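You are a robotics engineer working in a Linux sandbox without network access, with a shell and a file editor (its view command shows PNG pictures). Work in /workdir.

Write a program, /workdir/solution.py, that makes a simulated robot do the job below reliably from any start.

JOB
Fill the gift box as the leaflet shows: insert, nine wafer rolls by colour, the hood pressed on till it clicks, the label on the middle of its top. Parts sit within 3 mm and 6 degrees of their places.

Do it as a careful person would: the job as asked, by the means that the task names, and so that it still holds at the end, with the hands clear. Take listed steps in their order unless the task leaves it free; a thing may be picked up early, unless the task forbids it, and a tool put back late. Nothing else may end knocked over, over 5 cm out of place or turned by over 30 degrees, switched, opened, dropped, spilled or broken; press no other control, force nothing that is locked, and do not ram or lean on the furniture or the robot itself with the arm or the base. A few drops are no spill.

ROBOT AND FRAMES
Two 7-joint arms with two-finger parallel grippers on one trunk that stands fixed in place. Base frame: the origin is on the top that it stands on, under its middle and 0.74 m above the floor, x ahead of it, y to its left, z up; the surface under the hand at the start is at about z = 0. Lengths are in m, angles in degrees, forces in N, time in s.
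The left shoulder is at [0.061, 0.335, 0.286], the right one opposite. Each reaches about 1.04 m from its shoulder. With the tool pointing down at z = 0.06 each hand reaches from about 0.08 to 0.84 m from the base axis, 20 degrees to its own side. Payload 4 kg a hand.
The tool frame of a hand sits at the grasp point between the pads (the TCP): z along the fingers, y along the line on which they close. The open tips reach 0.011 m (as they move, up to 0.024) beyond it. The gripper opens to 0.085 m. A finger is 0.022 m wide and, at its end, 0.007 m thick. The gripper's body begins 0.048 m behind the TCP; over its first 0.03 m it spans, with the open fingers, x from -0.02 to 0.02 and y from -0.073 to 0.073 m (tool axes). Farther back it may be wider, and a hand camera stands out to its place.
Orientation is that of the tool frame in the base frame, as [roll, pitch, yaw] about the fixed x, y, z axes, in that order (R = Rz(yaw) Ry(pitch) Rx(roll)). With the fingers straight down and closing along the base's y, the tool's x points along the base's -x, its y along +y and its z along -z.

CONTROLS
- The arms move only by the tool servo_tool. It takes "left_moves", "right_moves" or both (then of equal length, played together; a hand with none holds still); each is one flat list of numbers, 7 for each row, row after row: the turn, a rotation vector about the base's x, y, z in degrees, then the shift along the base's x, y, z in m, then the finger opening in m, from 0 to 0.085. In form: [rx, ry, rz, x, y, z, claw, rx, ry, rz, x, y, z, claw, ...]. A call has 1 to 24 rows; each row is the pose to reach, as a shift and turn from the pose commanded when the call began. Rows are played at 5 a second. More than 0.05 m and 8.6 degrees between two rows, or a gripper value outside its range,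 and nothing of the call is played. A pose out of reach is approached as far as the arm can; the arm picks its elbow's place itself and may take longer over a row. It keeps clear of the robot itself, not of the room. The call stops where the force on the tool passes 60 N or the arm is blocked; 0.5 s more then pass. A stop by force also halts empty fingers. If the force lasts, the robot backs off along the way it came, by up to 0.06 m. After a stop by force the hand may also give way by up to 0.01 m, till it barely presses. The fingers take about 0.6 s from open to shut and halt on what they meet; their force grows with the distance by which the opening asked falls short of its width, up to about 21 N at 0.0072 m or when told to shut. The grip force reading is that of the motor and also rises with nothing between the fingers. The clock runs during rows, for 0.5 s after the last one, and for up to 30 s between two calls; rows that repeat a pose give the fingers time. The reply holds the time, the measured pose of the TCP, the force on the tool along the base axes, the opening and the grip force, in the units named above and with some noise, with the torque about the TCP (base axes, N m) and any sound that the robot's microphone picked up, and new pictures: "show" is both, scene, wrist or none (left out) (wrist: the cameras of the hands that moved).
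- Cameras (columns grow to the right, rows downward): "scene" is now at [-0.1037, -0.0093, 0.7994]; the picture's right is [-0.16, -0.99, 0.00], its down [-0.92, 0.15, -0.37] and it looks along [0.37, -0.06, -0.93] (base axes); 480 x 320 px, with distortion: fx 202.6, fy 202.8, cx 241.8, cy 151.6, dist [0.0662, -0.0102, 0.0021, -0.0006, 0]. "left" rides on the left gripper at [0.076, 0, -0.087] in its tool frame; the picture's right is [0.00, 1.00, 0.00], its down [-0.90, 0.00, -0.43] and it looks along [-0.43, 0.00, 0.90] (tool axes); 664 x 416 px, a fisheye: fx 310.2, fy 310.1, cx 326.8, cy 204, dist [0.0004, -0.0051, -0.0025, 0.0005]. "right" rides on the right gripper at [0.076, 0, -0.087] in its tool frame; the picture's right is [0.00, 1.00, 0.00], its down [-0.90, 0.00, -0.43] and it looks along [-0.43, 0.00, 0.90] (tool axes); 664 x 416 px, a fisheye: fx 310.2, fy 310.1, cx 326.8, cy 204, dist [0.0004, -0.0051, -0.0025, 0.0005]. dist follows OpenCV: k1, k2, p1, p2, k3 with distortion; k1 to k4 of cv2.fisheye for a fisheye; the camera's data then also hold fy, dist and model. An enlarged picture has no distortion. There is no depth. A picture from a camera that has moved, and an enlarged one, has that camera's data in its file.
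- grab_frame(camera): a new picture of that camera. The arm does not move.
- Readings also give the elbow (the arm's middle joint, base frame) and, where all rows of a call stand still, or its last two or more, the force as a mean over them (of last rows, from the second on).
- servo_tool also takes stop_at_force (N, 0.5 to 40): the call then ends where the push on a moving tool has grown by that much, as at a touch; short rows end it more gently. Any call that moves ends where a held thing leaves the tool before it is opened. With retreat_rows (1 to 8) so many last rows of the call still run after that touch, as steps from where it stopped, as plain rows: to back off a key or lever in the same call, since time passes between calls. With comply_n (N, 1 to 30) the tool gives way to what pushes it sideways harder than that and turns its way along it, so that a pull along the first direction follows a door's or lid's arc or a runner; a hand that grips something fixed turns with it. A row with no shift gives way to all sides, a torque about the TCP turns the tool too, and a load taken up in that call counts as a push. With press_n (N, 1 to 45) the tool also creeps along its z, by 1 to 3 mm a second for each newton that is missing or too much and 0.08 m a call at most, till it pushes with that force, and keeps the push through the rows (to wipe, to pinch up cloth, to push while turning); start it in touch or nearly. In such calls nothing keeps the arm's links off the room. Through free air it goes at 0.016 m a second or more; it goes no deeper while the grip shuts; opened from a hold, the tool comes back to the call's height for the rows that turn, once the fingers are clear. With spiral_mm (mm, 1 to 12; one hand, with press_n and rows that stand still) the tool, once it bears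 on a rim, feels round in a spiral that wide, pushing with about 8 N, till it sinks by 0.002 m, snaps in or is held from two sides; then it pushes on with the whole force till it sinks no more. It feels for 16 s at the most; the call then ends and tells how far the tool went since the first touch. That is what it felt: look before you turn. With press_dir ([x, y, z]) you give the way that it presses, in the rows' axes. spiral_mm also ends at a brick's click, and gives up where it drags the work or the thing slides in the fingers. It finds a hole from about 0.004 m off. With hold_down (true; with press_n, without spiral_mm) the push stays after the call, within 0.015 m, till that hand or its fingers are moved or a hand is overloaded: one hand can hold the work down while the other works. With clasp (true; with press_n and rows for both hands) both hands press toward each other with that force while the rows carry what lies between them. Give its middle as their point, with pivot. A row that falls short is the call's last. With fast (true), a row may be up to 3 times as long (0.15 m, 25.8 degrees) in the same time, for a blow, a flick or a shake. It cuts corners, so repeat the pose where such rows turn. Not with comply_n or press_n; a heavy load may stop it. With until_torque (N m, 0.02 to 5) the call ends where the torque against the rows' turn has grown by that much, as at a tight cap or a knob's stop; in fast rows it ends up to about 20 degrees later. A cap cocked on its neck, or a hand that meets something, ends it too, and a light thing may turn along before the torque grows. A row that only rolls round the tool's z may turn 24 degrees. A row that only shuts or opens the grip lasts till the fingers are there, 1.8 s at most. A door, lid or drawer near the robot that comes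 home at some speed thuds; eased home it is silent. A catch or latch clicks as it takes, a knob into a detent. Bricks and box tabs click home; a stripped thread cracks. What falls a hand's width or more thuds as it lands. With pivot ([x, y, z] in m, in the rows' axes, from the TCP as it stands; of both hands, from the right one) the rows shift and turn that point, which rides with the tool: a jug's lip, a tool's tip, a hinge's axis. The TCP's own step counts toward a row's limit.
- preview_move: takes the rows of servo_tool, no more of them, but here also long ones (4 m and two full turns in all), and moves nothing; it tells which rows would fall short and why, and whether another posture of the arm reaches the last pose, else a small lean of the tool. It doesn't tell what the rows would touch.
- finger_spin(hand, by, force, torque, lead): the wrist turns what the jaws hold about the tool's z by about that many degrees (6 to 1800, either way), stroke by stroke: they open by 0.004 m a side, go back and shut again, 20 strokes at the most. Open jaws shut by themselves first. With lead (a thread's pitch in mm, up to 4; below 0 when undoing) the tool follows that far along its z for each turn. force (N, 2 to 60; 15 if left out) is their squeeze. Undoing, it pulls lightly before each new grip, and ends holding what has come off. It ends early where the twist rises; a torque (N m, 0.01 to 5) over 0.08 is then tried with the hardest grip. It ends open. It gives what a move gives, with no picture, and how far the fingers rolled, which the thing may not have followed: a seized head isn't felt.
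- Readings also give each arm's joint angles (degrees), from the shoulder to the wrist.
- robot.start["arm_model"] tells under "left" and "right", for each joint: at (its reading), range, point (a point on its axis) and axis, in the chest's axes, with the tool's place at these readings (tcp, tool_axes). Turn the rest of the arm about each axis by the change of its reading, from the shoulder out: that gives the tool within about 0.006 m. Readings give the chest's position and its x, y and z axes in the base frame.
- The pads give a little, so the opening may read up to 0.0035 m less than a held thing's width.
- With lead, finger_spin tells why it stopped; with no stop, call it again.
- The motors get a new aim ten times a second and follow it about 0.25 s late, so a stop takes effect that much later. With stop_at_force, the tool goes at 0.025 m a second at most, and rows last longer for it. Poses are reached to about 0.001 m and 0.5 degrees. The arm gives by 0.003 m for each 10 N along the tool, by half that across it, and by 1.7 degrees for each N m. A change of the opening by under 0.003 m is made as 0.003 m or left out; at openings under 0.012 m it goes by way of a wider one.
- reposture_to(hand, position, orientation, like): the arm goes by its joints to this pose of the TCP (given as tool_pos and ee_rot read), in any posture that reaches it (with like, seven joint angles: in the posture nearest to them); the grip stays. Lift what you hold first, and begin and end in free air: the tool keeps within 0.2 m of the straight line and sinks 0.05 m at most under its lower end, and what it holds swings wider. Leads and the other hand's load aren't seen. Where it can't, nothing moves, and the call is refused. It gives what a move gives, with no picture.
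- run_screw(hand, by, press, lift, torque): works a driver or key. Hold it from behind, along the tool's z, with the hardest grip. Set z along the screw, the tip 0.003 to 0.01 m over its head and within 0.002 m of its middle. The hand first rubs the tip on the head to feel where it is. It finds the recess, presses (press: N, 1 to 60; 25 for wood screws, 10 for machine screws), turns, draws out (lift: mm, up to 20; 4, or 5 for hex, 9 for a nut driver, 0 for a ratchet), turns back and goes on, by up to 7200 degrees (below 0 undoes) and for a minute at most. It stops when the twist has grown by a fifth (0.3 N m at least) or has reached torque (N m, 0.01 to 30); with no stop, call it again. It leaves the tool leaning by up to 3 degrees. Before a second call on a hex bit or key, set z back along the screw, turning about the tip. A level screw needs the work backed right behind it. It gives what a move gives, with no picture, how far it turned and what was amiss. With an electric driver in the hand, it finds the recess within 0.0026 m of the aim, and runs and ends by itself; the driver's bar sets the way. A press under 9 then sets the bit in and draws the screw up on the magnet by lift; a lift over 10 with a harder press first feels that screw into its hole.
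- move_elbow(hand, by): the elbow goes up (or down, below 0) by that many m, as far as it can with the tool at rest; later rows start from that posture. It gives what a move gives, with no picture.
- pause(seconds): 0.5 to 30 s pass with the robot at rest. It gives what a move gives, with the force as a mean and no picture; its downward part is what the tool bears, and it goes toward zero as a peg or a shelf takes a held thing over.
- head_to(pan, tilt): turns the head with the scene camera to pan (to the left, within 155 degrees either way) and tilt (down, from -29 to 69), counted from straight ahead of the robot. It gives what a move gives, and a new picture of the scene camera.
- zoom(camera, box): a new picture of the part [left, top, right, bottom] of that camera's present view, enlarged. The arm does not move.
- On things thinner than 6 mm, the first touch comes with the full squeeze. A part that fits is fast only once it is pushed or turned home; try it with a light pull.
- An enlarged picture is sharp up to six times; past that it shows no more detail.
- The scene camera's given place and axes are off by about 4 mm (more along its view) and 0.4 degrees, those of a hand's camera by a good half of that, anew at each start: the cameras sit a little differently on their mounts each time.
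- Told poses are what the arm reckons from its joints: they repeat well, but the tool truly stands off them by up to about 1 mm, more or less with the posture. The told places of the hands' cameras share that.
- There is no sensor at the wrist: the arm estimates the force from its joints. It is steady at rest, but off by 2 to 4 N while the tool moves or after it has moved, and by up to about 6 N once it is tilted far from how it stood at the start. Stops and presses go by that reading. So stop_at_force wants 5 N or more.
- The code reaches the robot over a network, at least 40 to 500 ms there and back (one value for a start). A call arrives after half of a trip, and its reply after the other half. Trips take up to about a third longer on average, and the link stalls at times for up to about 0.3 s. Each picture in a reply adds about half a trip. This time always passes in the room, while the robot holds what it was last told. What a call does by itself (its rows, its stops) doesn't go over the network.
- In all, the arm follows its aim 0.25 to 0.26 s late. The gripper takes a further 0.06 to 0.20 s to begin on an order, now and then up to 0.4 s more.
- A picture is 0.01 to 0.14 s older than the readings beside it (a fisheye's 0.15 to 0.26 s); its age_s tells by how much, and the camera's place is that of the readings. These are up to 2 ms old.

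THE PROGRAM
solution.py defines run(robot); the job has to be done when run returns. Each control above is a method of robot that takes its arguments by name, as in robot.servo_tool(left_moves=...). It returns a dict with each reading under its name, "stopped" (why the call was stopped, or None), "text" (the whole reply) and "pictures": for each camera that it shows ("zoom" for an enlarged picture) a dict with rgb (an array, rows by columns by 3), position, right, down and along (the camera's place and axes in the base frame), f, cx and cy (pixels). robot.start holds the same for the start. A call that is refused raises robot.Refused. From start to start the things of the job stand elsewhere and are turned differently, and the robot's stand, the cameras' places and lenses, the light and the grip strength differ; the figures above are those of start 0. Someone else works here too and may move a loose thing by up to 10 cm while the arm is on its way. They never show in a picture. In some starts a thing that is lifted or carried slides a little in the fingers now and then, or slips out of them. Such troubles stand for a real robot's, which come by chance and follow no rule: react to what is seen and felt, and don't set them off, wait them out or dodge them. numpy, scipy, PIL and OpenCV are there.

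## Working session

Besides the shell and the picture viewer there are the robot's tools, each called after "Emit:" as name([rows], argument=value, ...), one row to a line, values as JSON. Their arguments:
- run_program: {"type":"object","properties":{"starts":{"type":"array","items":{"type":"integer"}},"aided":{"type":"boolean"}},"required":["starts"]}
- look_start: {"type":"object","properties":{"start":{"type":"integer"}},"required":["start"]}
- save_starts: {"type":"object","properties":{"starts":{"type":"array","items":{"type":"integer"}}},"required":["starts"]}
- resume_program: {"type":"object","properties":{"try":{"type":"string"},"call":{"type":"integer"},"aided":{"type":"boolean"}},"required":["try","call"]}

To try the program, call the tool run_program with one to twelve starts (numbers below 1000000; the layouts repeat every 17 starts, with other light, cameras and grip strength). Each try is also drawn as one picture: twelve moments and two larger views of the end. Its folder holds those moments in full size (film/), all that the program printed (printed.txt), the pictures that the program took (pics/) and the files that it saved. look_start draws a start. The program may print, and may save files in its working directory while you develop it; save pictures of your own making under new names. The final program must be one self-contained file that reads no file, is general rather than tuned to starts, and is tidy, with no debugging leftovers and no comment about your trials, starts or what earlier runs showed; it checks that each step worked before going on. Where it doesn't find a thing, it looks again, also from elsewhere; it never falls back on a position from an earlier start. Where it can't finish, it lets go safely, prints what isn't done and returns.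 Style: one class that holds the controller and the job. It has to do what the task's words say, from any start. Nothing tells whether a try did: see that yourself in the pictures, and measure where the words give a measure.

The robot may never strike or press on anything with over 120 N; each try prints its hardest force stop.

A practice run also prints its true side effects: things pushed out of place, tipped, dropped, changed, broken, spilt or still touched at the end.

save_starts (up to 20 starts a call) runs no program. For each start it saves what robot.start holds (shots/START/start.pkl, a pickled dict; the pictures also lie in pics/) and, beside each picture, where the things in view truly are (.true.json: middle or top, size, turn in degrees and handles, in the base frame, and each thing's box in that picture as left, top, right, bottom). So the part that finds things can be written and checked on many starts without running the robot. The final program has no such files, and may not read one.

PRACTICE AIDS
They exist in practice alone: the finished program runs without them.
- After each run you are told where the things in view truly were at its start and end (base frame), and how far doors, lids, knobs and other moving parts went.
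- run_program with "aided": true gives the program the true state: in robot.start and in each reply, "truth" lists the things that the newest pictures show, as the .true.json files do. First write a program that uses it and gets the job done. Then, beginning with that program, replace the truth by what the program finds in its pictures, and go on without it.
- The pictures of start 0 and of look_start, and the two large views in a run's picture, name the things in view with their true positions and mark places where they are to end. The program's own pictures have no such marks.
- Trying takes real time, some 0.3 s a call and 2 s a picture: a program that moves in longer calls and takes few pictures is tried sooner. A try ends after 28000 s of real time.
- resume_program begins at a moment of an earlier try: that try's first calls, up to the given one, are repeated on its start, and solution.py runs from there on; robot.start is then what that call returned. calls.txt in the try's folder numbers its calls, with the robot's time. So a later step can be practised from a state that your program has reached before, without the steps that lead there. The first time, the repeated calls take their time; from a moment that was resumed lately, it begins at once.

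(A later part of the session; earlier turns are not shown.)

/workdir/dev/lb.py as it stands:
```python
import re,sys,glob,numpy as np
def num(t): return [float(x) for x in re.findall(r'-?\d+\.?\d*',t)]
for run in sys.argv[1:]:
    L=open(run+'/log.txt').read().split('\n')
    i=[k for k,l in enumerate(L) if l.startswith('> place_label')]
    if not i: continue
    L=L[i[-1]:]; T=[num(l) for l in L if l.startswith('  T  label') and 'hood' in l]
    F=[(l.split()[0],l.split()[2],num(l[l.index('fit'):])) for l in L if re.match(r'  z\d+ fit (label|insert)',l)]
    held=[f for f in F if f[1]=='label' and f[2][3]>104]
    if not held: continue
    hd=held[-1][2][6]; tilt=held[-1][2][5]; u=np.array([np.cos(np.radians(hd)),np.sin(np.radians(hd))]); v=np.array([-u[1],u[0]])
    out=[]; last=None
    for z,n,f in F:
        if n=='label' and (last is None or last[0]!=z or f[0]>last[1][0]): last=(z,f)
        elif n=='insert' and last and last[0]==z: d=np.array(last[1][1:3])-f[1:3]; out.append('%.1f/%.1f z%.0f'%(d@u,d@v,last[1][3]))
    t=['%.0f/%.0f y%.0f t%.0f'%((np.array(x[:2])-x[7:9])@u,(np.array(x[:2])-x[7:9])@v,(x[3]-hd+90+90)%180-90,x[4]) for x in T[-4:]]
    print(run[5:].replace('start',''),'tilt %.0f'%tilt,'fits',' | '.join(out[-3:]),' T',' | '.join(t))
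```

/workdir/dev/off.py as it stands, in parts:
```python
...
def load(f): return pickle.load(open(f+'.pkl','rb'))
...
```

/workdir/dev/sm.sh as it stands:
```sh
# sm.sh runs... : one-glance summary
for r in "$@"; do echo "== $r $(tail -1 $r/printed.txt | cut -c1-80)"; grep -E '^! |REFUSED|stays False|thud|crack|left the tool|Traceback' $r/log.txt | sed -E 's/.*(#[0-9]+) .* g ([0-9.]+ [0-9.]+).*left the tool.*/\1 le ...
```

Emit:
run_program(starts=[36,1026,1075,1008,1094,1097,1031,1063,1082,1032,1015,1044], aided=true)

```text
start 36: the program ran to its end; ended at 876 s after 422 calls; force stops 0; side effects: none; picture: runs/048_start36/film.png
truly, at the start (base frame, m): gift box base middle [0.245, 0.01, 0.01], turned -46.0 degrees; holed insert middle [0.216, 0.294, 0.015], turned -84.0 degrees; pink wafer roll middle [0.215, -0.168, 0.048], turned -90.0 degrees; pink wafer roll middle [0.215, -0.22, 0.048], turned -90.0 degrees; pink wafer roll middle [0.215, -0.272, 0.048], turned -90.0 degrees; pink wafer roll middle [0.265, -0.168, 0.048], turned -90.0 degrees; chocolate wafer roll middle [0.265, -0.22, 0.048], turned -90.0 degrees; chocolate wafer roll middle [0.265, -0.272, 0.048], turned -90.0 degrees; green wafer roll middle [0.315, -0.168, 0.048], turned -90.0 degrees; green wafer roll middle [0.315, -0.22, 0.048], turned -90.0 degrees; green wafer roll middle [0.315, -0.272, 0.048], turned -90.0 degrees; gift label middle [0.362, 0.056, 0.046], turned -67.0 degrees; clear hood middle [0.298, 0.275, 0.043], turned -93.0 degrees; label block middle [0.386, 0.066, 0.023], turned -67.0 degrees; leaflet middle [0.59, -0.071, 0.133], turned -90.0 degrees; roll rack middle [0.265, -0.22, 0.015], turned -90.0 degrees
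truly, at the end (base frame, m): gift box base middle [0.247, 0.01, 0.01], turned -46.0 degrees; holed insert middle [0.247, 0.01, 0.019], turned -46.0 degrees; pink wafer roll middle [0.267, 0.008, 0.047], turned -90.0 degrees; pink wafer roll middle [0.245, 0.03, 0.047], turned -75.0 degrees; pink wafer roll middle [0.283, -0.044, 0.047], turned 105.0 degrees; pink wafer roll middle [0.193, 0.048, 0.047], turned -60.0 degrees; chocolate wafer roll middle [0.216, 0.024, 0.047], turned -46.0 degrees; chocolate wafer roll middle [0.261, -0.021, 0.047], turned 119.0 degrees; green wafer roll middle [0.222, 0.053, 0.047], turned -61.0 degrees; green wafer roll middle [0.29, -0.016, 0.047], turned -60.0 degrees; green wafer roll middle [0.238, 0.001, 0.047], turned -30.0 degrees; gift label middle [0.246, 0.01, 0.096], turned 140.0 degrees; clear hood middle [0.247, 0.01, 0.053], turned -46.0 degrees; tea towel middle [0.224, 0.569, 0.023], its own corners [[0.287, 0.671, 0.034], [0.172, 0.653, 0.001], [0.217, 0.522, 0.058], [0.321, 0.506, 0.005]], 26% lying open; roll rack middle [0.265, -0.22, 0.015], turned -90.0 degrees
The gift box is filled, shut and labelled.

start 1026: the program ran to its end; ended at 772 s after 398 calls; force stops 0; side effects: none; picture: runs/048_start1026/film.png
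truly, at the start (base frame, m): gift box base middle [0.229, -0.049, 0.01], turned -75.0 degrees; holed insert middle [0.14, 0.191, 0.015], turned -68.0 degrees; pink wafer roll middle [0.16, -0.216, 0.048], turned -88.0 degrees; pink wafer roll middle [0.162, -0.268, 0.048], turned -88.0 degrees; pink wafer roll middle [0.163, -0.32, 0.048], turned -88.0 degrees; pink wafer roll middle [0.21, -0.215, 0.048], turned -88.0 degrees; chocolate wafer roll middle [0.212, -0.267, 0.048], turned -88.0 degrees; chocolate wafer roll middle [0.213, -0.319, 0.048], turned -88.0 degrees; green wafer roll middle [0.26, -0.213, 0.048], turned -88.0 degrees; green wafer roll middle [0.262, -0.265, 0.048], turned -88.0 degrees; green wafer roll middle [0.263, -0.317, 0.048], turned -88.0 degrees; gift label middle [0.331, 0.059, 0.046], turned -99.0 degrees; clear hood middle [0.279, 0.232, 0.043], turned -96.0 degrees; leaflet middle [0.528, -0.085, 0.133], turned -86.0 degrees; label block middle [0.357, 0.055, 0.023], turned -99.0 degrees; roll rack middle [0.212, -0.267, 0.015], turned -88.0 degrees
truly, at the end (base frame, m): gift box base middle [0.228, -0.044, 0.01], turned -74.0 degrees; holed insert middle [0.228, -0.044, 0.019], turned 106.0 degrees; pink wafer roll middle [0.256, -0.101, 0.047], turned -163.0 degrees; pink wafer roll middle [0.221, -0.062, 0.047], turned -102.0 degrees; pink wafer roll middle [0.213, -0.031, 0.047], turned -72.0 degrees; pink wafer roll middle [0.222, 0.022, 0.047], turned -102.0 degrees; chocolate wafer roll middle [0.249, -0.07, 0.047], turned -90.0 degrees; chocolate wafer roll middle [0.232, -0.01, 0.047], turned -72.0 degrees; green wafer roll middle [0.24, -0.04, 0.047], turned -61.0 degrees; green wafer roll middle [0.23, -0.094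, 0.047], turned -60.0 degrees; green wafer roll middle [0.203, -0.001, 0.047], turned -42.0 degrees; gift label middle [0.228, -0.044, 0.096], turned 141.0 degrees; clear hood middle [0.228, -0.044, 0.053], turned 106.0 degrees; tea towel middle [0.174, 0.52, 0.023], its own corners [[0.236, 0.621, 0.034], [0.122, 0.603, 0.001], [0.167, 0.472, 0.058], [0.27, 0.456, 0.005]], 26% lying open; roll rack middle [0.212, -0.267, 0.015], turned -88.0 degrees; leaflet middle [0.528, -0.085, 0.133], turned -86.0 degrees
The gift box is filled, shut and labelled.

start 1075: the program ran to its end; ended at 774 s after 397 calls; force stops 0; side effects: none; picture: runs/048_start1075/film.png
truly, at the start (base frame, m): gift box base middle [0.277, -0.093, 0.01], turned 157.0 degrees; holed insert middle [0.235, 0.137, 0.015], turned -52.0 degrees; pink wafer roll middle [0.265, -0.218, 0.048], turned -90.0 degrees; pink wafer roll middle [0.265, -0.27, 0.048], turned -90.0 degrees; pink wafer roll middle [0.265, -0.322, 0.048], turned -90.0 degrees; pink wafer roll middle [0.315, -0.218, 0.048], turned -90.0 degrees; chocolate wafer roll middle [0.315, -0.27, 0.048], turned -90.0 degrees; chocolate wafer roll middle [0.315, -0.322, 0.048], turned -90.0 degrees; green wafer roll middle [0.365, -0.218, 0.048], turned -90.0 degrees; green wafer roll middle [0.365, -0.27, 0.048], turned -90.0 degrees; green wafer roll middle [0.365, -0.322, 0.048], turned -90.0 degrees; gift label middle [0.41, 0.001, 0.046], turned -75.0 degrees; clear hood middle [0.353, 0.225, 0.043], turned 88.0 degrees; label block middle [0.435, 0.008, 0.023], turned -75.0 degrees; leaflet middle [0.62, -0.055, 0.133], turned -86.0 degrees; roll rack middle [0.315, -0.27, 0.015], turned -90.0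 degrees
truly, at the end (base frame, m): gift box base middle [0.276, -0.092, 0.01], turned 157.0 degrees; holed insert middle [0.277, -0.092, 0.019], turned 157.0 degrees; pink wafer roll middle [0.224, -0.055, 0.047], turned -53.0 degrees; pink wafer roll middle [0.341, -0.105, 0.047], turned -37.0 degrees; pink wafer roll middle [0.257, -0.097, 0.047], turned -54.0 degrees; pink wafer roll middle [0.287, -0.109, 0.047], turned -69.0 degrees; chocolate wafer roll middle [0.253, -0.068, 0.047], turned -53.0 degrees; chocolate wafer roll middle [0.311, -0.094, 0.047], turned -54.0 degrees; green wafer roll middle [0.316, -0.123, 0.047], turned -69.0 degrees; green wafer roll middle [0.282, -0.081, 0.047], turned -53.0 degrees; green wafer roll middle [0.227, -0.084, 0.047], turned -54.0 degrees; gift label middle [0.277, -0.091, 0.096], turned 160.0 degrees; clear hood middle [0.276, -0.092, 0.053], turned 157.0 degrees; tea towel middle [0.274, 0.52, 0.023], its own corners [[0.336, 0.621, 0.034], [0.222, 0.603, 0.001], [0.267, 0.472, 0.058], [0.37, 0.456, 0.005]], 26% lying open; roll rack middle [0.315, -0.27, 0.015], turned -90.0 degrees
The gift box is filled, shut and labelled.

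start 1008: the program ran to its end; ended at 799 s after 418 calls; force stops 0; side effects: none; picture: runs/048_start1008/film.png
truly, at the start (base frame, m): gift box base middle [0.265, 0.066, 0.01], turned -173.0 degrees; holed insert middle [0.194, 0.294, 0.015], turned -105.0 degrees; pink wafer roll middle [0.215, -0.068, 0.048], turned -90.0 degrees; pink wafer roll middle [0.215, -0.12, 0.048], turned -90.0 degrees; pink wafer roll middle [0.215, -0.172, 0.048], turned -90.0 degrees; pink wafer roll middle [0.265, -0.068, 0.048], turned -90.0 degrees; chocolate wafer roll middle [0.265, -0.12, 0.048], turned -90.0 degrees; chocolate wafer roll middle [0.265, -0.172, 0.048], turned -90.0 degrees; green wafer roll middle [0.315, -0.068, 0.048], turned -90.0 degrees; green wafer roll middle [0.315, -0.12, 0.048], turned -90.0 degrees; green wafer roll middle [0.315, -0.172, 0.048], turned -90.0 degrees; gift label middle [0.382, 0.156, 0.046], turned -95.0 degrees; clear hood middle [0.336, 0.305, 0.043], turned 132.0 degrees; leaflet middle [0.562, 0.038, 0.133], turned -92.0 degrees; label block middle [0.408, 0.154, 0.023], turned -95.0 degrees; roll rack middle [0.265, -0.12, 0.015], turned -90.0 degrees
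truly, at the end (base frame, m): gift box base middle [0.266, 0.068, 0.01], turned -173.0 degrees; holed insert middle [0.266, 0.068, 0.019], turned 7.0 degrees; pink wafer roll middle [0.249, 0.077, 0.047], turned -86.0 degrees; pink wafer roll middle [0.33, 0.064, 0.047], turned -83.0 degrees; pink wafer roll middle [0.203, 0.048, 0.047], turned -67.0 degrees; pink wafer roll middle [0.28, 0.082, 0.047], turned -83.0 degrees; chocolate wafer roll middle [0.235, 0.051, 0.047], turned -68.0 degrees; chocolate wafer roll middle [0.298, 0.059, 0.047], turned -68.0 degrees; green wafer roll middle [0.217, 0.074, 0.047], turned -67.0 degrees; green wafer roll middle [0.266, 0.056, 0.047], turned -68.0 degrees; green wafer roll middle [0.312, 0.086, 0.047], turned -67.0 degrees; gift label middle [0.265, 0.067, 0.096], turned 168.0 degrees; clear hood middle [0.266, 0.068, 0.053], turned -173.0 degrees; tea towel middle [0.224, 0.67, 0.023], its own corners [[0.286, 0.771, 0.034], [0.172, 0.753, 0.001], [0.217, 0.622, 0.058], [0.32, 0.606, 0.005]], 26% lying open; roll rack middle [0.265, -0.12, 0.015], turned -90.0 degrees
Trouble: the right arm was stopped: stopped (right hand): the held thing left the tool; the commanded pose is now the measured one.
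The gift box is filled, shut and labelled.

start 1094: the program ran to its end; ended at 766 s after 433 calls; force stops 0; side effects: none; picture: runs/048_start1094/film.png
truly, at the start (base frame, m): gift box base middle [0.229, -0.049, 0.01], turned -75.0 degrees; holed insert middle [0.14, 0.191, 0.015], turned -68.0 degrees; pink wafer roll middle [0.16, -0.216, 0.048], turned -88.0 degrees; pink wafer roll middle [0.162, -0.268, 0.048], turned -88.0 degrees; pink wafer roll middle [0.163, -0.32, 0.048], turned -88.0 degrees; pink wafer roll middle [0.21, -0.215, 0.048], turned -88.0 degrees; chocolate wafer roll middle [0.212, -0.267, 0.048], turned -88.0 degrees; chocolate wafer roll middle [0.213, -0.319, 0.048], turned -88.0 degrees; green wafer roll middle [0.26, -0.213, 0.048], turned -88.0 degrees; green wafer roll middle [0.262, -0.265, 0.048], turned -88.0 degrees; green wafer roll middle [0.263, -0.317, 0.048], turned -88.0 degrees; gift label middle [0.331, 0.059, 0.046], turned -99.0 degrees; clear hood middle [0.279, 0.232, 0.043], turned -96.0 degrees; leaflet middle [0.528, -0.085, 0.133], turned -86.0 degrees; label block middle [0.357, 0.055, 0.023], turned -99.0 degrees; roll rack middle [0.212, -0.267, 0.015], turned -88.0 degrees
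truly, at the end (base frame, m): gift box base middle [0.228, -0.045, 0.01], turned -75.0 degrees; holed insert middle [0.228, -0.045, 0.019], turned 105.0 degrees; pink wafer roll middle [0.256, -0.103, 0.047], turned -162.0 degrees; pink wafer roll middle [0.212, -0.032, 0.047], turned 78.0 degrees; pink wafer roll middle [0.221, -0.064, 0.047], turned -72.0 degrees; pink wafer roll middle [0.222, 0.019, 0.047], turned -102.0 degrees; chocolate wafer roll middle [0.248, -0.072, 0.047], turned -91.0 degrees; chocolate wafer roll middle [0.231, -0.011, 0.047], turned -72.0 degrees; green wafer roll middle [0.239, -0.042, 0.047], turned -102.0 degrees; green wafer roll middle [0.229, -0.095, 0.047], turned -59.0 degrees; green wafer roll middle [0.204, -0.002, 0.047], turned -42.0 degrees; gift label middle [0.228, -0.046, 0.096], turned 135.0 degrees; clear hood middle [0.228, -0.045, 0.053], turned -75.0 degrees; tea towel middle [0.174, 0.52, 0.023], its own corners [[0.236, 0.621, 0.034], [0.122, 0.603, 0.001], [0.167, 0.472, 0.058], [0.27, 0.456, 0.005]], 26% lying open; roll rack middle [0.212, -0.267, 0.015], turned -88.0 degrees; leaflet middle [0.528, -0.085, 0.133], turned -86.0 degrees
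Trouble: the hood stands too high.
Trouble: the hood stands too high.
The gift box is filled, shut and labelled.

start 1097: the program ran to its end; ended at 813 s after 454 calls; force stops 0; side effects: none; picture: runs/048_start1097/film.png
truly, at the start (base frame, m): gift box base middle [0.311, -0.084, 0.01], turned -28.0 degrees; holed insert middle [0.245, 0.183, 0.015], turned 78.0 degrees; pink wafer roll middle [0.265, -0.268, 0.048], turned -90.0 degrees; pink wafer roll middle [0.265, -0.32, 0.048], turned -90.0 degrees; pink wafer roll middle [0.265, -0.372, 0.048], turned -90.0 degrees; pink wafer roll middle [0.315, -0.268, 0.048], turned -90.0 degrees; chocolate wafer roll middle [0.315, -0.32, 0.048], turned -90.0 degrees; chocolate wafer roll middle [0.315, -0.372, 0.048], turned -90.0 degrees; green wafer roll middle [0.365, -0.268, 0.048], turned -90.0 degrees; green wafer roll middle [0.365, -0.32, 0.048], turned -90.0 degrees; green wafer roll middle [0.365, -0.372, 0.048], turned -90.0 degrees; gift label middle [0.448, 0.015, 0.046], turned -99.0 degrees; clear hood middle [0.35, 0.142, 0.043], turned -99.0 degrees; label block middle [0.474, 0.011, 0.023], turned -99.0 degrees; leaflet middle [0.644, -0.021, 0.133], turned -90.0 degrees; roll rack middle [0.315, -0.32, 0.015], turned -90.0 degrees
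truly, at the end (base frame, m): gift box base middle [0.312, -0.085, 0.01], turned -28.0 degrees; holed insert middle [0.313, -0.085, 0.019], turned -28.0 degrees; pink wafer roll middle [0.304, -0.067, 0.047], turned -58.0 degrees; pink wafer roll middle [0.333, -0.081, 0.047], turned -43.0 degrees; pink wafer roll middle [0.251, -0.066, 0.047], turned 166.0 degrees; pink wafer roll middle [0.364, -0.126, 0.047], turned -73.0 degrees; chocolate wafer roll middle [0.336, -0.111, 0.047], turned -58.0 degrees; chocolate wafer roll middle [0.279, -0.081, 0.047], turned -43.0 degrees; green wafer roll middle [0.361, -0.097, 0.047], turned -58.0 degrees; green wafer roll middle [0.276, -0.052, 0.047], turned -28.0 degrees; green wafer roll middle [0.308, -0.097, 0.047], turned -43.0 degrees; gift label middle [0.312, -0.085, 0.096], turned 153.0 degrees; clear hood middle [0.312, -0.085, 0.053], turned -28.0 degrees; tea towel middle [0.274, 0.47, 0.023], its own corners [[0.336, 0.571, 0.034], [0.222, 0.553, 0.001], [0.267, 0.422, 0.058], [0.37, 0.406, 0.005]], 26% lying open; roll rack middle [0.315, -0.32, 0.015], turned -90.0 degrees
Trouble: the roll is not in the hand as it should be.
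Trouble: the roll is not in the hand as it should be.
The gift box is filled, shut and labelled.

start 1031: the program ran to its end; ended at 710 s after 392 calls; force stops 0; side effects: none; picture: runs/048_start1031/film.png
truly, at the start (base frame, m): gift box base middle [0.272, 0.004, 0.01], turned 122.0 degrees; holed insert middle [0.213, 0.228, 0.015], turned 81.0 degrees; pink wafer roll middle [0.215, -0.168, 0.048], turned -90.0 degrees; pink wafer roll middle [0.215, -0.22, 0.048], turned -90.0 degrees; pink wafer roll middle [0.215, -0.272, 0.048], turned -90.0 degrees; pink wafer roll middle [0.265, -0.168, 0.048], turned -90.0 degrees; chocolate wafer roll middle [0.265, -0.22, 0.048], turned -90.0 degrees; chocolate wafer roll middle [0.265, -0.272, 0.048], turned -90.0 degrees; green wafer roll middle [0.315, -0.168, 0.048], turned -90.0 degrees; green wafer roll middle [0.315, -0.22, 0.048], turned -90.0 degrees; green wafer roll middle [0.315, -0.272, 0.048], turned -90.0 degrees; gift label middle [0.381, 0.076, 0.046], turned -105.0 degrees; clear hood middle [0.338, 0.246, 0.043], turned -98.0 degrees; leaflet middle [0.573, 0.01, 0.133], turned -94.0 degrees; label block middle [0.406, 0.069, 0.023], turned -105.0 degrees; roll rack middle [0.265, -0.22, 0.015], turned -90.0 degrees
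truly, at the end (base frame, m): gift box base middle [0.275, 0.002, 0.01], turned 122.0 degrees; holed insert middle [0.275, 0.001, 0.019], turned -58.0 degrees; pink wafer roll middle [0.294, -0.005, 0.047], turned -103.0 degrees; pink wafer roll middle [0.23, 0.05, 0.047], turned 78.0 degrees; pink wafer roll middle [0.299, -0.059, 0.047], turned 92.0 degrees; pink wafer roll middle [0.276, 0.022, 0.047], turned -74.0 degrees; chocolate wafer roll middle [0.248, 0.021, 0.047], turned -57.0 degrees; chocolate wafer roll middle [0.282, -0.033, 0.047], turned -43.0 degrees; green wafer roll middle [0.31, -0.032, 0.047], turned -74.0 degrees; green wafer roll middle [0.265, -0.005, 0.047], turned -57.0 degrees; green wafer roll middle [0.259, 0.049, 0.047], turned -42.0 degrees; gift label middle [0.275, 0.001, 0.096], turned 134.0 degrees; clear hood middle [0.275, 0.002, 0.053], turned 122.0 degrees; tea towel middle [0.224, 0.569, 0.023], its own corners [[0.287, 0.671, 0.034], [0.172, 0.653, 0.001], [0.217, 0.522, 0.058], [0.321, 0.506, 0.005]], 26% lying open; roll rack middle [0.265, -0.22, 0.015], turned -90.0 degrees
The gift box is filled, shut and labelled.

start 1063: the program ran to its end; ended at 834 s after 392 calls; force stops 0; side effects: none; picture: runs/048_start1063/film.png
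truly, at the start (base frame, m): gift box base middle [0.311, -0.084, 0.01], turned -28.0 degrees; holed insert middle [0.245, 0.183, 0.015], turned 78.0 degrees; pink wafer roll middle [0.265, -0.268, 0.048], turned -90.0 degrees; pink wafer roll middle [0.265, -0.32, 0.048], turned -90.0 degrees; pink wafer roll middle [0.265, -0.372, 0.048], turned -90.0 degrees; pink wafer roll middle [0.315, -0.268, 0.048], turned -90.0 degrees; chocolate wafer roll middle [0.315, -0.32, 0.048], turned -90.0 degrees; chocolate wafer roll middle [0.315, -0.372, 0.048], turned -90.0 degrees; green wafer roll middle [0.365, -0.268, 0.048], turned -90.0 degrees; green wafer roll middle [0.365, -0.32, 0.048], turned -90.0 degrees; green wafer roll middle [0.365, -0.372, 0.048], turned -90.0 degrees; gift label middle [0.448, 0.015, 0.046], turned -99.0 degrees; clear hood middle [0.35, 0.142, 0.043], turned -99.0 degrees; leaflet middle [0.644, -0.021, 0.133], turned -90.0 degrees; label block middle [0.474, 0.011, 0.023], turned -99.0 degrees; roll rack middle [0.315, -0.32, 0.015], turned -90.0 degrees
truly, at the end (base frame, m): gift box base middle [0.311, -0.084, 0.01], turned -28.0 degrees; holed insert middle [0.311, -0.083, 0.019], turned 152.0 degrees; pink wafer roll middle [0.26, -0.044, 0.047], turned -43.0 degrees; pink wafer roll middle [0.319, -0.102, 0.047], turned -72.0 degrees; pink wafer roll middle [0.291, -0.087, 0.047], turned -58.0 degrees; pink wafer roll middle [0.373, -0.102, 0.047], turned -73.0 degrees; chocolate wafer roll middle [0.288, -0.058, 0.047], turned -44.0 degrees; chocolate wafer roll middle [0.345, -0.087, 0.047], turned -44.0 degrees; green wafer roll middle [0.317, -0.072, 0.047], turned -58.0 degrees; green wafer roll middle [0.348,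 -0.116, 0.047], turned -58.0 degrees; green wafer roll middle [0.263, -0.073, 0.047], turned -43.0 degrees; gift label middle [0.311, -0.083, 0.096], turned 148.0 degrees; clear hood middle [0.311, -0.084, 0.053], turned -28.0 degrees; tea towel middle [0.274, 0.47, 0.023], its own corners [[0.336, 0.571, 0.034], [0.222, 0.553, 0.001], [0.267, 0.422, 0.058], [0.37, 0.406, 0.005]], 26% lying open; roll rack middle [0.315, -0.32, 0.015], turned -90.0 degrees
The gift box is filled, shut and labelled.

start 1082: the program ran to its end; ended at 748 s after 414 calls; force stops 0; side effects: none; picture: runs/048_start1082/film.png
truly, at the start (base frame, m): gift box base middle [0.272, 0.004, 0.01], turned 122.0 degrees; holed insert middle [0.213, 0.228, 0.015], turned 81.0 degrees; pink wafer roll middle [0.215, -0.168, 0.048], turned -90.0 degrees; pink wafer roll middle [0.215, -0.22, 0.048], turned -90.0 degrees; pink wafer roll middle [0.215, -0.272, 0.048], turned -90.0 degrees; pink wafer roll middle [0.265, -0.168, 0.048], turned -90.0 degrees; chocolate wafer roll middle [0.265, -0.22, 0.048], turned -90.0 degrees; chocolate wafer roll middle [0.265, -0.272, 0.048], turned -90.0 degrees; green wafer roll middle [0.315, -0.168, 0.048], turned -90.0 degrees; green wafer roll middle [0.315, -0.22, 0.048], turned -90.0 degrees; green wafer roll middle [0.315, -0.272, 0.048], turned -90.0 degrees; gift label middle [0.381, 0.076, 0.046], turned -105.0 degrees; clear hood middle [0.338, 0.246, 0.043], turned -98.0 degrees; leaflet middle [0.573, 0.01, 0.133], turned -94.0 degrees; label block middle [0.406, 0.069, 0.023], turned -105.0 degrees; roll rack middle [0.265, -0.22, 0.015], turned -90.0 degrees
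truly, at the end (base frame, m): gift box base middle [0.275, 0.002, 0.01], turned 122.0 degrees; holed insert middle [0.275, 0.002, 0.019], turned -57.0 degrees; pink wafer roll middle [0.294, -0.005, 0.047], turned -103.0 degrees; pink wafer roll middle [0.23, 0.049, 0.047], turned 77.0 degrees; pink wafer roll middle [0.299, -0.059, 0.047], turned 93.0 degrees; pink wafer roll middle [0.277, 0.022, 0.047], turned -73.0 degrees; chocolate wafer roll middle [0.248, 0.022, 0.047], turned -57.0 degrees; chocolate wafer roll middle [0.282, -0.032, 0.047], turned -42.0 degrees; green wafer roll middle [0.312, -0.033, 0.047], turned -72.0 degrees; green wafer roll middle [0.265, -0.005, 0.047], turned -58.0 degrees; green wafer roll middle [0.26, 0.049, 0.047], turned -42.0 degrees; gift label middle [0.275, 0.003, 0.096], turned 142.0 degrees; clear hood middle [0.275, 0.002, 0.053], turned 122.0 degrees; tea towel middle [0.224, 0.569, 0.023], its own corners [[0.287, 0.671, 0.034], [0.172, 0.653, 0.001], [0.217, 0.522, 0.058], [0.321, 0.506, 0.005]], 26% lying open; roll rack middle [0.265, -0.22, 0.015], turned -90.0 degrees
The gift box is filled, shut and labelled.

start 1032: the program ran to its end; ended at 1007 s after 560 calls; force stops 0; side effects: none; picture: runs/048_start1032/film.png
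truly, at the start (base frame, m): gift box base middle [0.241, 0.054, 0.01], turned 10.0 degrees; holed insert middle [0.18, 0.302, 0.015], turned -87.0 degrees; pink wafer roll middle [0.215, -0.068, 0.048], turned -90.0 degrees; pink wafer roll middle [0.215, -0.12, 0.048], turned -90.0 degrees; pink wafer roll middle [0.215, -0.172, 0.048], turned -90.0 degrees; pink wafer roll middle [0.265, -0.068, 0.048], turned -90.0 degrees; chocolate wafer roll middle [0.265, -0.12, 0.048], turned -90.0 degrees; chocolate wafer roll middle [0.265, -0.172, 0.048], turned -90.0 degrees; green wafer roll middle [0.315, -0.068, 0.048], turned -90.0 degrees; green wafer roll middle [0.315, -0.12, 0.048], turned -90.0 degrees; green wafer roll middle [0.315, -0.172, 0.048], turned -90.0 degrees; gift label middle [0.387, 0.156, 0.046], turned -103.0 degrees; clear hood middle [0.334, 0.293, 0.043], turned -36.0 degrees; leaflet middle [0.585, 0.195, 0.133], turned -88.0 degrees; label block middle [0.412, 0.151, 0.023], turned -103.0 degrees; roll rack middle [0.265, -0.12, 0.015], turned -90.0 degrees
truly, at the end (base frame, m): gift box base middle [0.231, 0.042, 0.01], turned 14.0 degrees; holed insert middle [0.231, 0.042, 0.019], turned -166.0 degrees; pink wafer roll middle [0.219, 0.027, 0.047], turned -75.0 degrees; pink wafer roll middle [0.291, 0.069, 0.047], turned -75.0 degrees; pink wafer roll middle [0.166, 0.038, 0.047], turned -29.0 degrees; pink wafer roll middle [0.25, 0.034, 0.047], turned -75.0 degrees; chocolate wafer roll middle [0.197, 0.046, 0.047], turned -61.0 degrees; chocolate wafer roll middle [0.259, 0.061, 0.047], turned -64.0 degrees; green wafer roll middle [0.161, 0.102, 0.008], turned -174.0 degrees; green wafer roll middle [0.228, 0.053, 0.047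], turned -61.0 degrees; green wafer roll middle [0.281, 0.042, 0.047], turned -61.0 degrees; gift label middle [0.23, 0.042, 0.096], turned 32.0 degrees; clear hood middle [0.231, 0.042, 0.053], turned 14.0 degrees; tea towel middle [0.224, 0.669, 0.023], its own corners [[0.287, 0.771, 0.034], [0.172, 0.753, 0.001], [0.217, 0.622, 0.058], [0.321, 0.606, 0.005]], 26% lying open; roll rack middle [0.265, -0.12, 0.015], turned -90.0 degrees
Trouble: the right arm was stopped: stopped (right hand): the held thing left the tool; the commanded pose is now the measured one.
Trouble: the insert is not where it was.
Trouble: the green roll does not stand where it should.
Trouble: the left hand did not get through: out of reach.
Trouble: the left hand did not get through: out of reach.
Trouble: the insert is not where it was.
Trouble: the insert is not where it was.
Trouble: the insert is not where it was.
Trouble: the insert is not where it was.
Trouble: the insert is not where it was.
Not done: pressing the label

start 1015: the program ran to its end; ended at 729 s after 394 calls; force stops 0; side effects: none; picture: runs/048_start1015/film.png
truly, at the start (base frame, m): gift box base middle [0.241, 0.054, 0.01], turned 10.0 degrees; holed insert middle [0.18, 0.302, 0.015], turned -87.0 degrees; pink wafer roll middle [0.215, -0.068, 0.048], turned -90.0 degrees; pink wafer roll middle [0.215, -0.12, 0.048], turned -90.0 degrees; pink wafer roll middle [0.215, -0.172, 0.048], turned -90.0 degrees; pink wafer roll middle [0.265, -0.068, 0.048], turned -90.0 degrees; chocolate wafer roll middle [0.265, -0.12, 0.048], turned -90.0 degrees; chocolate wafer roll middle [0.265, -0.172, 0.048], turned -90.0 degrees; green wafer roll middle [0.315, -0.068, 0.048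], turned -90.0 degrees; green wafer roll middle [0.315, -0.12, 0.048], turned -90.0 degrees; green wafer roll middle [0.315, -0.172, 0.048], turned -90.0 degrees; gift label middle [0.387, 0.156, 0.046], turned -103.0 degrees; clear hood middle [0.334, 0.293, 0.043], turned -36.0 degrees; leaflet middle [0.585, 0.195, 0.133], turned -88.0 degrees; label block middle [0.412, 0.151, 0.023], turned -103.0 degrees; roll rack middle [0.265, -0.12, 0.015], turned -90.0 degrees
truly, at the end (base frame, m): gift box base middle [0.243, 0.055, 0.01], turned 9.0 degrees; holed insert middle [0.243, 0.056, 0.019], turned 9.0 degrees; pink wafer roll middle [0.227, 0.066, 0.047], turned -81.0 degrees; pink wafer roll middle [0.308, 0.054, 0.047], turned -81.0 degrees; pink wafer roll middle [0.182, 0.034, 0.047], turned -66.0 degrees; pink wafer roll middle [0.257, 0.071, 0.047], turned -81.0 degrees; chocolate wafer roll middle [0.213, 0.038, 0.047], turned -67.0 degrees; chocolate wafer roll middle [0.276, 0.049, 0.047], turned -65.0 degrees; green wafer roll middle [0.194, 0.061, 0.047], turned -66.0 degrees; green wafer roll middle [0.244, 0.043, 0.047], turned -65.0 degrees; green wafer roll middle [0.289, 0.076, 0.047], turned -66.0 degrees; gift label middle [0.245, 0.055, 0.096], turned 156.0 degrees; clear hood middle [0.243, 0.055, 0.053], turned 9.0 degrees; tea towel middle [0.224, 0.669, 0.023], its own corners [[0.287, 0.771, 0.034], [0.172, 0.753, 0.001], [0.217, 0.622, 0.058], [0.321, 0.606, 0.005]], 26% lying open; roll rack middle [0.265, -0.12, 0.015], turned -90.0 degrees
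The gift box is filled, shut and labelled.

start 1044: the program ran to its end; ended at 677 s after 388 calls; force stops 0; side effects: none; picture: runs/048_start1044/film.png
truly, at the start (base frame, m): gift box base middle [0.215, -0.003, 0.01], turned -112.0 degrees; holed insert middle [0.171, 0.254, 0.015], turned 84.0 degrees; pink wafer roll middle [0.164, -0.209, 0.048], turned -90.0 degrees; pink wafer roll middle [0.164, -0.261, 0.048], turned -90.0 degrees; pink wafer roll middle [0.164, -0.313, 0.048], turned -90.0 degrees; pink wafer roll middle [0.214, -0.209, 0.048], turned -90.0 degrees; chocolate wafer roll middle [0.214, -0.261, 0.048], turned -90.0 degrees; chocolate wafer roll middle [0.214, -0.313, 0.048], turned -90.0 degrees; green wafer roll middle [0.264, -0.209, 0.048], turned -90.0 degrees; green wafer roll middle [0.264, -0.261, 0.048], turned -90.0 degrees; green wafer roll middle [0.264, -0.313, 0.048], turned -90.0 degrees; gift label middle [0.326, -0.01, 0.046], turned -94.0 degrees; clear hood middle [0.284, 0.233, 0.043], turned -102.0 degrees; leaflet middle [0.503, -0.075, 0.133], turned -90.0 degrees; label block middle [0.352, -0.012, 0.023], turned -94.0 degrees; roll rack middle [0.214, -0.261, 0.015], turned -90.0 degrees
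truly, at the end (base frame, m): gift box base middle [0.217, -0.002, 0.01], turned -111.0 degrees; holed insert middle [0.217, -0.002, 0.019], turned 68.0 degrees; pink wafer roll middle [0.204, -0.066, 0.047], turned -155.0 degrees; pink wafer roll middle [0.2, -0.013, 0.047], turned -142.0 degrees; pink wafer roll middle [0.212, 0.016, 0.047], turned -112.0 degrees; pink wafer roll middle [0.252, 0.053, 0.047], turned -141.0 degrees; chocolate wafer roll middle [0.217, -0.037, 0.047], turned -127.0 degrees; chocolate wafer roll middle [0.24, 0.023, 0.047], turned -112.0 degrees; green wafer roll middle [0.223, 0.046, 0.047], turned -51.0 degrees; green wafer roll middle [0.228, -0.007, 0.047], turned -112.0 degrees; green wafer roll middle [0.188, -0.042, 0.047], turned -82.0 degrees; gift label middle [0.216, 0.001, 0.098], turned 41.0 degrees; clear hood middle [0.217, -0.003, 0.054], turned -112.0 degrees; tea towel middle [0.174, 0.52, 0.023], its own corners [[0.236, 0.621, 0.034], [0.122, 0.603, 0.001], [0.167, 0.472, 0.058], [0.27, 0.456, 0.005]], 26% lying open; roll rack middle [0.214, -0.261, 0.015], turned -90.0 degrees; leaflet middle [0.503, -0.075, 0.133], turned -90.0 degrees
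The gift box is filled, shut and labelled.
```

```bash
cd /workdir; bash dev/sm.sh runs/048_start{1008,1094,1097,1032,1044} | cut -c1-200; python dev/lb.py runs/048_*; grep -vE '^ +err|^  T' runs/048_start1044/log.txt | awk '/^> place_hood/{f=1} /^> place_label/{f=0} f' | sed -E 's/,//g; s/ +/ /g' | cut -c1-180 | tail -24
```

```text
== runs/048_start1008 The gift box is filled, shut and labelled.
  HEARD reposture_to ['heard'] ['heard: thud']
#50 left-tool g 44.4 0.1
! aim_part: the right arm was stopped: stopped (right hand): the held thing left the tool; the commanded pose is now the measured 
  #356 REFUSED reposture_to it found no way there; nothing moved
V nsert [ 0. 0. 19.] y0 t0 | hood [ 0. 0. 53.] y0 t0 | label [ 1.1 0.9 96. ] y-19 t0 | time 798.6
== runs/048_start1094 The gift box is filled, shut and labelled.
! press_hood: the hood stands too high
  #371 REFUSED reposture_to it found no way there; nothing moved
V nsert [ 0. 0. 19.] y0 t0 | hood [ 0. 0. 53.] y0 t0 | label [ 1. -0.3 96. ] y30 t0 | time 765.9
== runs/048_start1097 The gift box is filled, shut and labelled.
! sink_roll: the roll is not in the hand as it should be
  #391 REFUSED reposture_to it found no way there; nothing moved
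V nsert [ 0.9 0.5 19. ] y0 t0 | hood [ 0. -0. 53.] y0 t0 | label [ 0. -0. 96.] y1 t0 | time 813.0
== runs/048_start1032 Not done: pressing the label
  HEARD reposture_to ['heard'] ['heard: thud']
#51 left-tool g 43.7 0.1
! aim_part: the right arm was stopped: stopped (right hand): the held thing left the tool; the commanded pose is now the measured 
! fetch_part: the insert is not where it was
  z232 stays False
! place_roll: the green roll does not stand where it should
! place_hood: the left hand did not get through: out of reach
  #449 REFUSED reposture_to it found no way there; nothing moved
V nsert [ 0. -0. 19.] y0 t0 | hood [ 0. -0. 53.] y0 t0 | label [-1. 0.2 96. ] y18 t0 | time 1006.6
== runs/048_start1044 The gift box is filled, shut and labelled.
V nsert [ 0. 0. 19.] y-1 t0 | hood [ 0.9 0.4 54. ] y-1 t0 | label [-2.4 -2. 98. ] y-28 t0 | time 676.8
048_1008 tilt 20 fits 3.4/-0.8 z107 | 0.2/-0.5 z96 | 1.1/0.0 z96  T 5/0 y9 t28 | 3/0 y11 t33 | 3/0 y11 t33 | 2/-1 y11 t2
048_1015 tilt 20 fits 3.6/0.2 z108 | 0.5/1.3 z96 | 0.2/1.1 z96  T 5/2 y-2 t26 | -0/1 y-3 t2 | -0/1 y-3 t2 | -0/1 y-3 t0
048_1026 tilt 20 fits 3.3/0.3 z108 | 0.1/-0.4 z96 | 0.1/-0.0 z96  T 4/-0 y5 t22 | 1/1 y6 t3 | 1/1 y6 t3 | 0/0 y6 t0
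048_1031 tilt 20 fits 2.8/0.0 z108 | -0.5/0.4 z96 | -0.5/0.6 z96  T 6/-0 y-3 t25 | 1/1 y-3 t3 | 1/1 y-3 t3 | 1/1 y-3 t0
048_1032 tilt 20 fits 5.5/-2.1 z148 | 3.6/0.4 z108 | -0.3/-0.2 z96  T 6/0 y3 t26 | 0/1 y3 t1 | 0/1 y3 t1 | 0/1 y3 t0
048_1044 tilt 20 fits 3.4/-1.5 z109 | 2.1/-1.3 z96 | 2.0/-1.2 z96  T 7/-1 y2 t12 | 4/-2 y2 t12 | 4/-2 y2 t12 | 4/-2 y2 t0
048_1063 tilt 20 fits 3.8/-0.5 z108 | -0.2/-0.0 z96 | -0.8/0.5 z96  T 4/0 y-4 t24 | -0/1 y-4 t2 | -0/1 y-4 t2 | -1/-0 y-4 t0
048_1075 tilt 20 fits 3.8/-0.7 z108 | -0.3/-0.7 z96 | -0.3/-0.7 z96  T 5/0 y3 t24 | -1/-0 y3 t1 | -1/-0 y3 t1 | 0/0 y3 t0
048_1082 tilt 20 fits 3.1/-0.6 z107 | -0.7/-0.7 z96 | -0.8/-0.6 z96  T 5/-1 y3 t30 | -0/-1 y4 t0 | -0/-1 y4 t0 | -0/-1 y4 t0
048_1094 tilt 20 fits 3.3/0.6 z108 | 0.1/0.2 z96 | -0.1/0.3 z96  T 6/1 y-0 t31 | 0/1 y-0 t1 | 0/1 y-0 t1 | -1/1 y-0 t0
048_1097 tilt 20 fits 4.1/-1.0 z108 | 0.5/-0.7 z96 | 0.6/-0.6 z96  T 5/-1 y1 t24 | 0/0 y1 t2 | 0/0 y1 t2 | 0/0 y1 t0
048_36 tilt 20 fits 4.0/0.5 z107 | 0.4/0.0 z96 | 0.4/0.1 z96  T 6/0 y7 t29 | 0/0 y5 t3 | 0/0 y5 t3 | 0/0 y5 t0
 z285 fit hood 0.38 [219.3 11.3 37.5|-0.1 -9.2 66.8] d [-0.9 0.7 -1.1|-0.4 2.8 -1.4] 
 z285 fit hood 0.51 [221.8 15.1 42.9|-0.2 -0.8 68.2] d [2.5 -0.1 -6.6|-0.3 11.2 0.0] 
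 z285 fit hood 0.38 [218.3 9.4 35.8|0.0 -10.0 66.7] d [-2.3 1.0 2.5|-0.3 2.0 -1.5] 
 z285 fit hood 0.36 [222.2 12.0 51.5|0.0 -8.3 66.9] d [0.6 -1.6 -2.5|-0.3 3.7 -1.3] 
 z285 fit hood 0.33 [208.8 -17.6 43.4|-0.1 7.5 69.6] d [-4.1 -0.1 -1.1|-0.3 -4.5 1.3] 
 z285 fit hood 0.27 [210.1 -16.1 38.1|-0.3 10.4 66.3] d [-2.2 -0.8 -1.0|0.1 -1.6 -1.9] 
 z285 fit hood 0.56 [209.4 -15.8 42.6|-0.2 -0.2 68.2] d [-1.0 -0.0 -6.4|-0.2 -12.2 -0.1] 
 z285 fit hood 0.32 [210.8 -15.7 35.7|-0.2 8.5 66.7] d [-2.1 -1.2 1.6|0.1 -3.5 -1.5] 
 z285 fit hood 0.34 [210.4 -16.4 49.3|-0.1 6.1 69.3] d [-1.5 -1.2 -4.7|-0.3 -6.0 1.0] 
 z285 fit insert 0.82 [215.5 -0.9 4.1|0.0 0.0 68.5] d [0.5 -0.2 0.1|0.0 0.0 0.0] 
 #286 475s ser r [216.2 -2.0 102.4] [-179.7 -0.2 68.3] F [0.7 0.6 0.8] g 59.8 17.0 
 #287 477s ser r [216.2 -1.9 89.3] [-179.2 0.0 68.8] F [-0.8 1.7 3.2] g 59.8 17.4 {'stop_at_force': 7} 
 #288 479s ser r [216.2 -1.9 89.3] [-179.2 0.0 68.8] F [-0.9 1.6 3.5] g 74.1 0.1 
> press_hood #288 []
 #289 480s ser r [215.6 -2.3 141.5] [-179.2 0.0 68.8] F [0.4 0.1 -0.3] g 74.1 0.2 
 #290 482s ser r [215.8 -1.8 141.5] [-179.2 0.0 68.8] F [0.4 0.9 0.1] g 0.0 28.3 
 #291 483s rep r [216.1 -0.8 190.9] [-179.9 0.2 68.3] F [0.0 0.6 -0.1] g 0.0 28.8 [62 16 -2 111 0 53 3] 
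 #292 484s ser r [215.9 -0.7 189.8] [179.8 -0.4 68.3] F [1.1 1.0 -0.9] g 0.0 28.5 
 z293 fit insert 0.90 [215.6 -0.9 4.1|0.0 0.0 68.6] d [0.1 -0.2 0.1|0.0 0.0 0.1] 
 #294 486s ser r [216.1 -0.5 138.4] [-179.7 0.0 68.8] F [0.2 1.7 1.4] g 0.0 28.1 
 #295 489s ser r [216.4 -0.5 121.1] [179.7 0.1 68.8] F [0.1 1.8 4.0] g 0.0 26.7 {'stop_at_force': 5} 
 HEARD servo_tool ['heard'] ['heard: snap']
 #296 491s ser r [217.1 -0.0 121.1] [-179.9 -0.1 68.5] F [0.6 1.2 3.7] g 0.0 26.9 {'stop_at_force': 18} STOP stopped in row 7 (right hand): the force on the tool changed by as much
 #297 492s ser r [215.8 -1.4 123.1] [179.9 0.3 68.5] F [1.8 1.2 -1.2] g 0.0 28.6 
```

```bash
cd /workdir; grep -vE '^ +err|^  T' runs/048_start1044/log.txt | awk '/^> place_hood/{f=1} /^> press_hood/{f=0} f' | sed -E 's/,//g; s/ +/ /g' | cut -c1-150 | grep -vE 'fit hood 0\.[0-4]' | tail -16; python - <<'E'
import pickle
for t in pickle.load(open('runs/048_start1044/end.pkl','rb')):
    if any(k in t['name'] for k in ('hood','label','base')): print(t['name'],t['centre'],t['yaw'],t['tilt'],t['foot_top_z'])
E
echo; grep -vE '^ +err|^  T' runs/048_start1094/log.txt | awk '/^> place_hood/{f=1} /^> place_label/{f=0} f' | sed -E 's/,//g; s/ +/ /g' | cut -c1-170 | grep -vE 'fit hood 0\.[0-4]|search|survey|let_go' | tail -42 | grep -E "stop_at|press_hood|HEARD|fit"; ls runs/048_start1044/f28* runs/048_start1044/f29*
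```

```text
 z285 fit hood 0.69 [215.4 -0.6 42.6|-0.2 0.2 68.3] d [0.5 -0.0 10.3|-0.2 0.2 0.0] 
 z285 fit hood 0.69 [215.4 -0.6 42.8|-0.1 0.1 68.3] d [0.5 -0.0 -9.5|-0.2 0.1 0.0] 
 z285 fit hood 0.54 [217.8 5.3 42.7|-0.3 -0.5 68.2] d [0.0 -0.1 0.0|-0.3 5.5 0.0] 
 z285 fit hood 0.54 [218.0 5.6 42.7|-0.3 -0.5 68.2] d [0.9 -0.1 4.9|-0.3 5.5 0.0] 
 z285 fit hood 0.54 [217.7 5.0 42.8|-0.3 -0.5 68.2] d [-0.8 -0.1 -4.9|-0.3 5.4 0.0] 
 z285 fit hood 0.53 [217.6 4.7 42.8|-0.3 -0.5 68.2] d [-1.7 -0.1 -9.8|-0.3 5.4 0.0] 
 z285 fit hood 0.64 [213.9 -4.6 42.6|-0.2 0.0 68.2] d [3.0 -0.0 0.3|-0.3 -6.0 -0.0] 
 z285 fit hood 0.64 [213.9 -4.6 42.6|-0.3 0.1 68.2] d [2.5 -0.0 5.2|-0.3 -5.9 -0.0] 
 z285 fit hood 0.64 [213.9 -4.6 42.7|-0.2 -0.0 68.2] d [3.5 -0.0 -4.6|-0.2 -6.0 -0.0] 
 z285 fit hood 0.64 [213.9 -4.6 42.7|-0.2 -0.0 68.2] d [4.0 -0.0 -9.5|-0.2 -6.1 -0.0] 
 z285 fit hood 0.51 [221.8 15.1 42.9|-0.2 -0.8 68.2] d [2.5 -0.1 -6.6|-0.3 11.2 0.0] 
 z285 fit hood 0.56 [209.4 -15.8 42.6|-0.2 -0.2 68.2] d [-1.0 -0.0 -6.4|-0.2 -12.2 -0.1] 
 z285 fit insert 0.82 [215.5 -0.9 4.1|0.0 0.0 68.5] d [0.5 -0.2 0.1|0.0 0.0 0.0] 
 #286 475s ser r [216.2 -2.0 102.4] [-179.7 -0.2 68.3] F [0.7 0.6 0.8] g 59.8 17.0 
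 #287 477s ser r [216.2 -1.9 89.3] [-179.2 0.0 68.8] F [-0.8 1.7 3.2] g 59.8 17.4 {'stop_at_force': 7} 
 #288 479s ser r [216.2 -1.9 89.3] [-179.2 0.0 68.8] F [-0.9 1.6 3.5] g 74.1 0.1 
gift box base [0.217, -0.002, 0.01] -111.0 0 [0.0, 0.02]
gift label [0.216, 0.001, 0.098] 41.0 0 [0.097, 0.098]
clear hood [0.217, -0.003, 0.054] -112.0 0 [0.011, 0.097]

 z293 fit insert 0.87 [227.4 -48.7 4.1|0.0 0.0 105.3] d [-0.6 1.0 0.1|0.0 0.0 -0.1] 
 #295 508s ser l [228.8 -52.6 92.1] [-180.0 1.4 -74.9] F [-1.5 -1.4 4.3] g 60.0 17.6 {'stop_at_force': 7} 
> press_hood #296 []
 z301 fit insert 0.77 [227.4 -46.8 4.0|0.0 0.0 105.2] d [1.9 -0.5 0.0|0.0 0.0 -0.1] 
 #303 521s ser l [227.9 -47.4 125.5] [-180.0 0.2 -74.8] F [-0.9 -0.7 2.4] g 0.0 16.1 {'stop_at_force': 5} STOP stopped in row 9 (left hand): the force on the tool changed
! press_hood: the hood stands too high
> press_hood #315 []
 z319 fit insert 0.00 [218.6 -39.4 4.0|0.0 0.0 104.0] d [0.0 0.0 0.0|0.0 0.0 0.0] 
 z319 fit insert 0.88 [227.1 -46.4 4.0|0.0 0.0 106.1] d [-1.3 1.0 0.0|0.0 0.0 -0.9] 
 #321 546s ser r [227.6 -46.3 125.0] [179.9 -0.2 15.9] F [-0.3 -0.5 2.5] g 0.0 21.7 {'stop_at_force': 5} STOP stopped in row 9 (right hand): the force on the tool changed
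! press_hood: the hood stands too high
> press_hood #334 []
 z338 fit insert 0.39 [213.7 -40.6 4.0|0.0 0.0 105.3] d [-0.2 5.0 0.0|0.0 0.0 -0.7] 
 z338 fit insert 0.54 [227.4 -46.2 4.0|0.0 0.0 105.3] d [-0.3 0.9 0.0|0.0 0.0 -0.7] 
 #340 571s ser r [227.3 -46.9 120.7] [179.9 0.0 15.3] F [-0.3 -1.0 1.1] g 0.0 16.5 {'stop_at_force': 5} STOP stopped in row 10 (right hand): the force on the tool changed
 HEARD servo_tool ['heard'] ['heard: snap']
 #341 573s ser r [227.6 -46.3 119.5] [179.9 0.0 15.4] F [-0.3 0.0 1.7] g 0.0 16.1 {'stop_at_force': 18} STOP stopped in row 8 (right hand): the force on the tool changed 
runs/048_start1044/f282_hood.jpg
runs/048_start1044/f282_insert.jpg
runs/048_start1044/f285_hood.jpg
runs/048_start1044/f285_insert.jpg
runs/048_start1044/f293_insert.jpg
```

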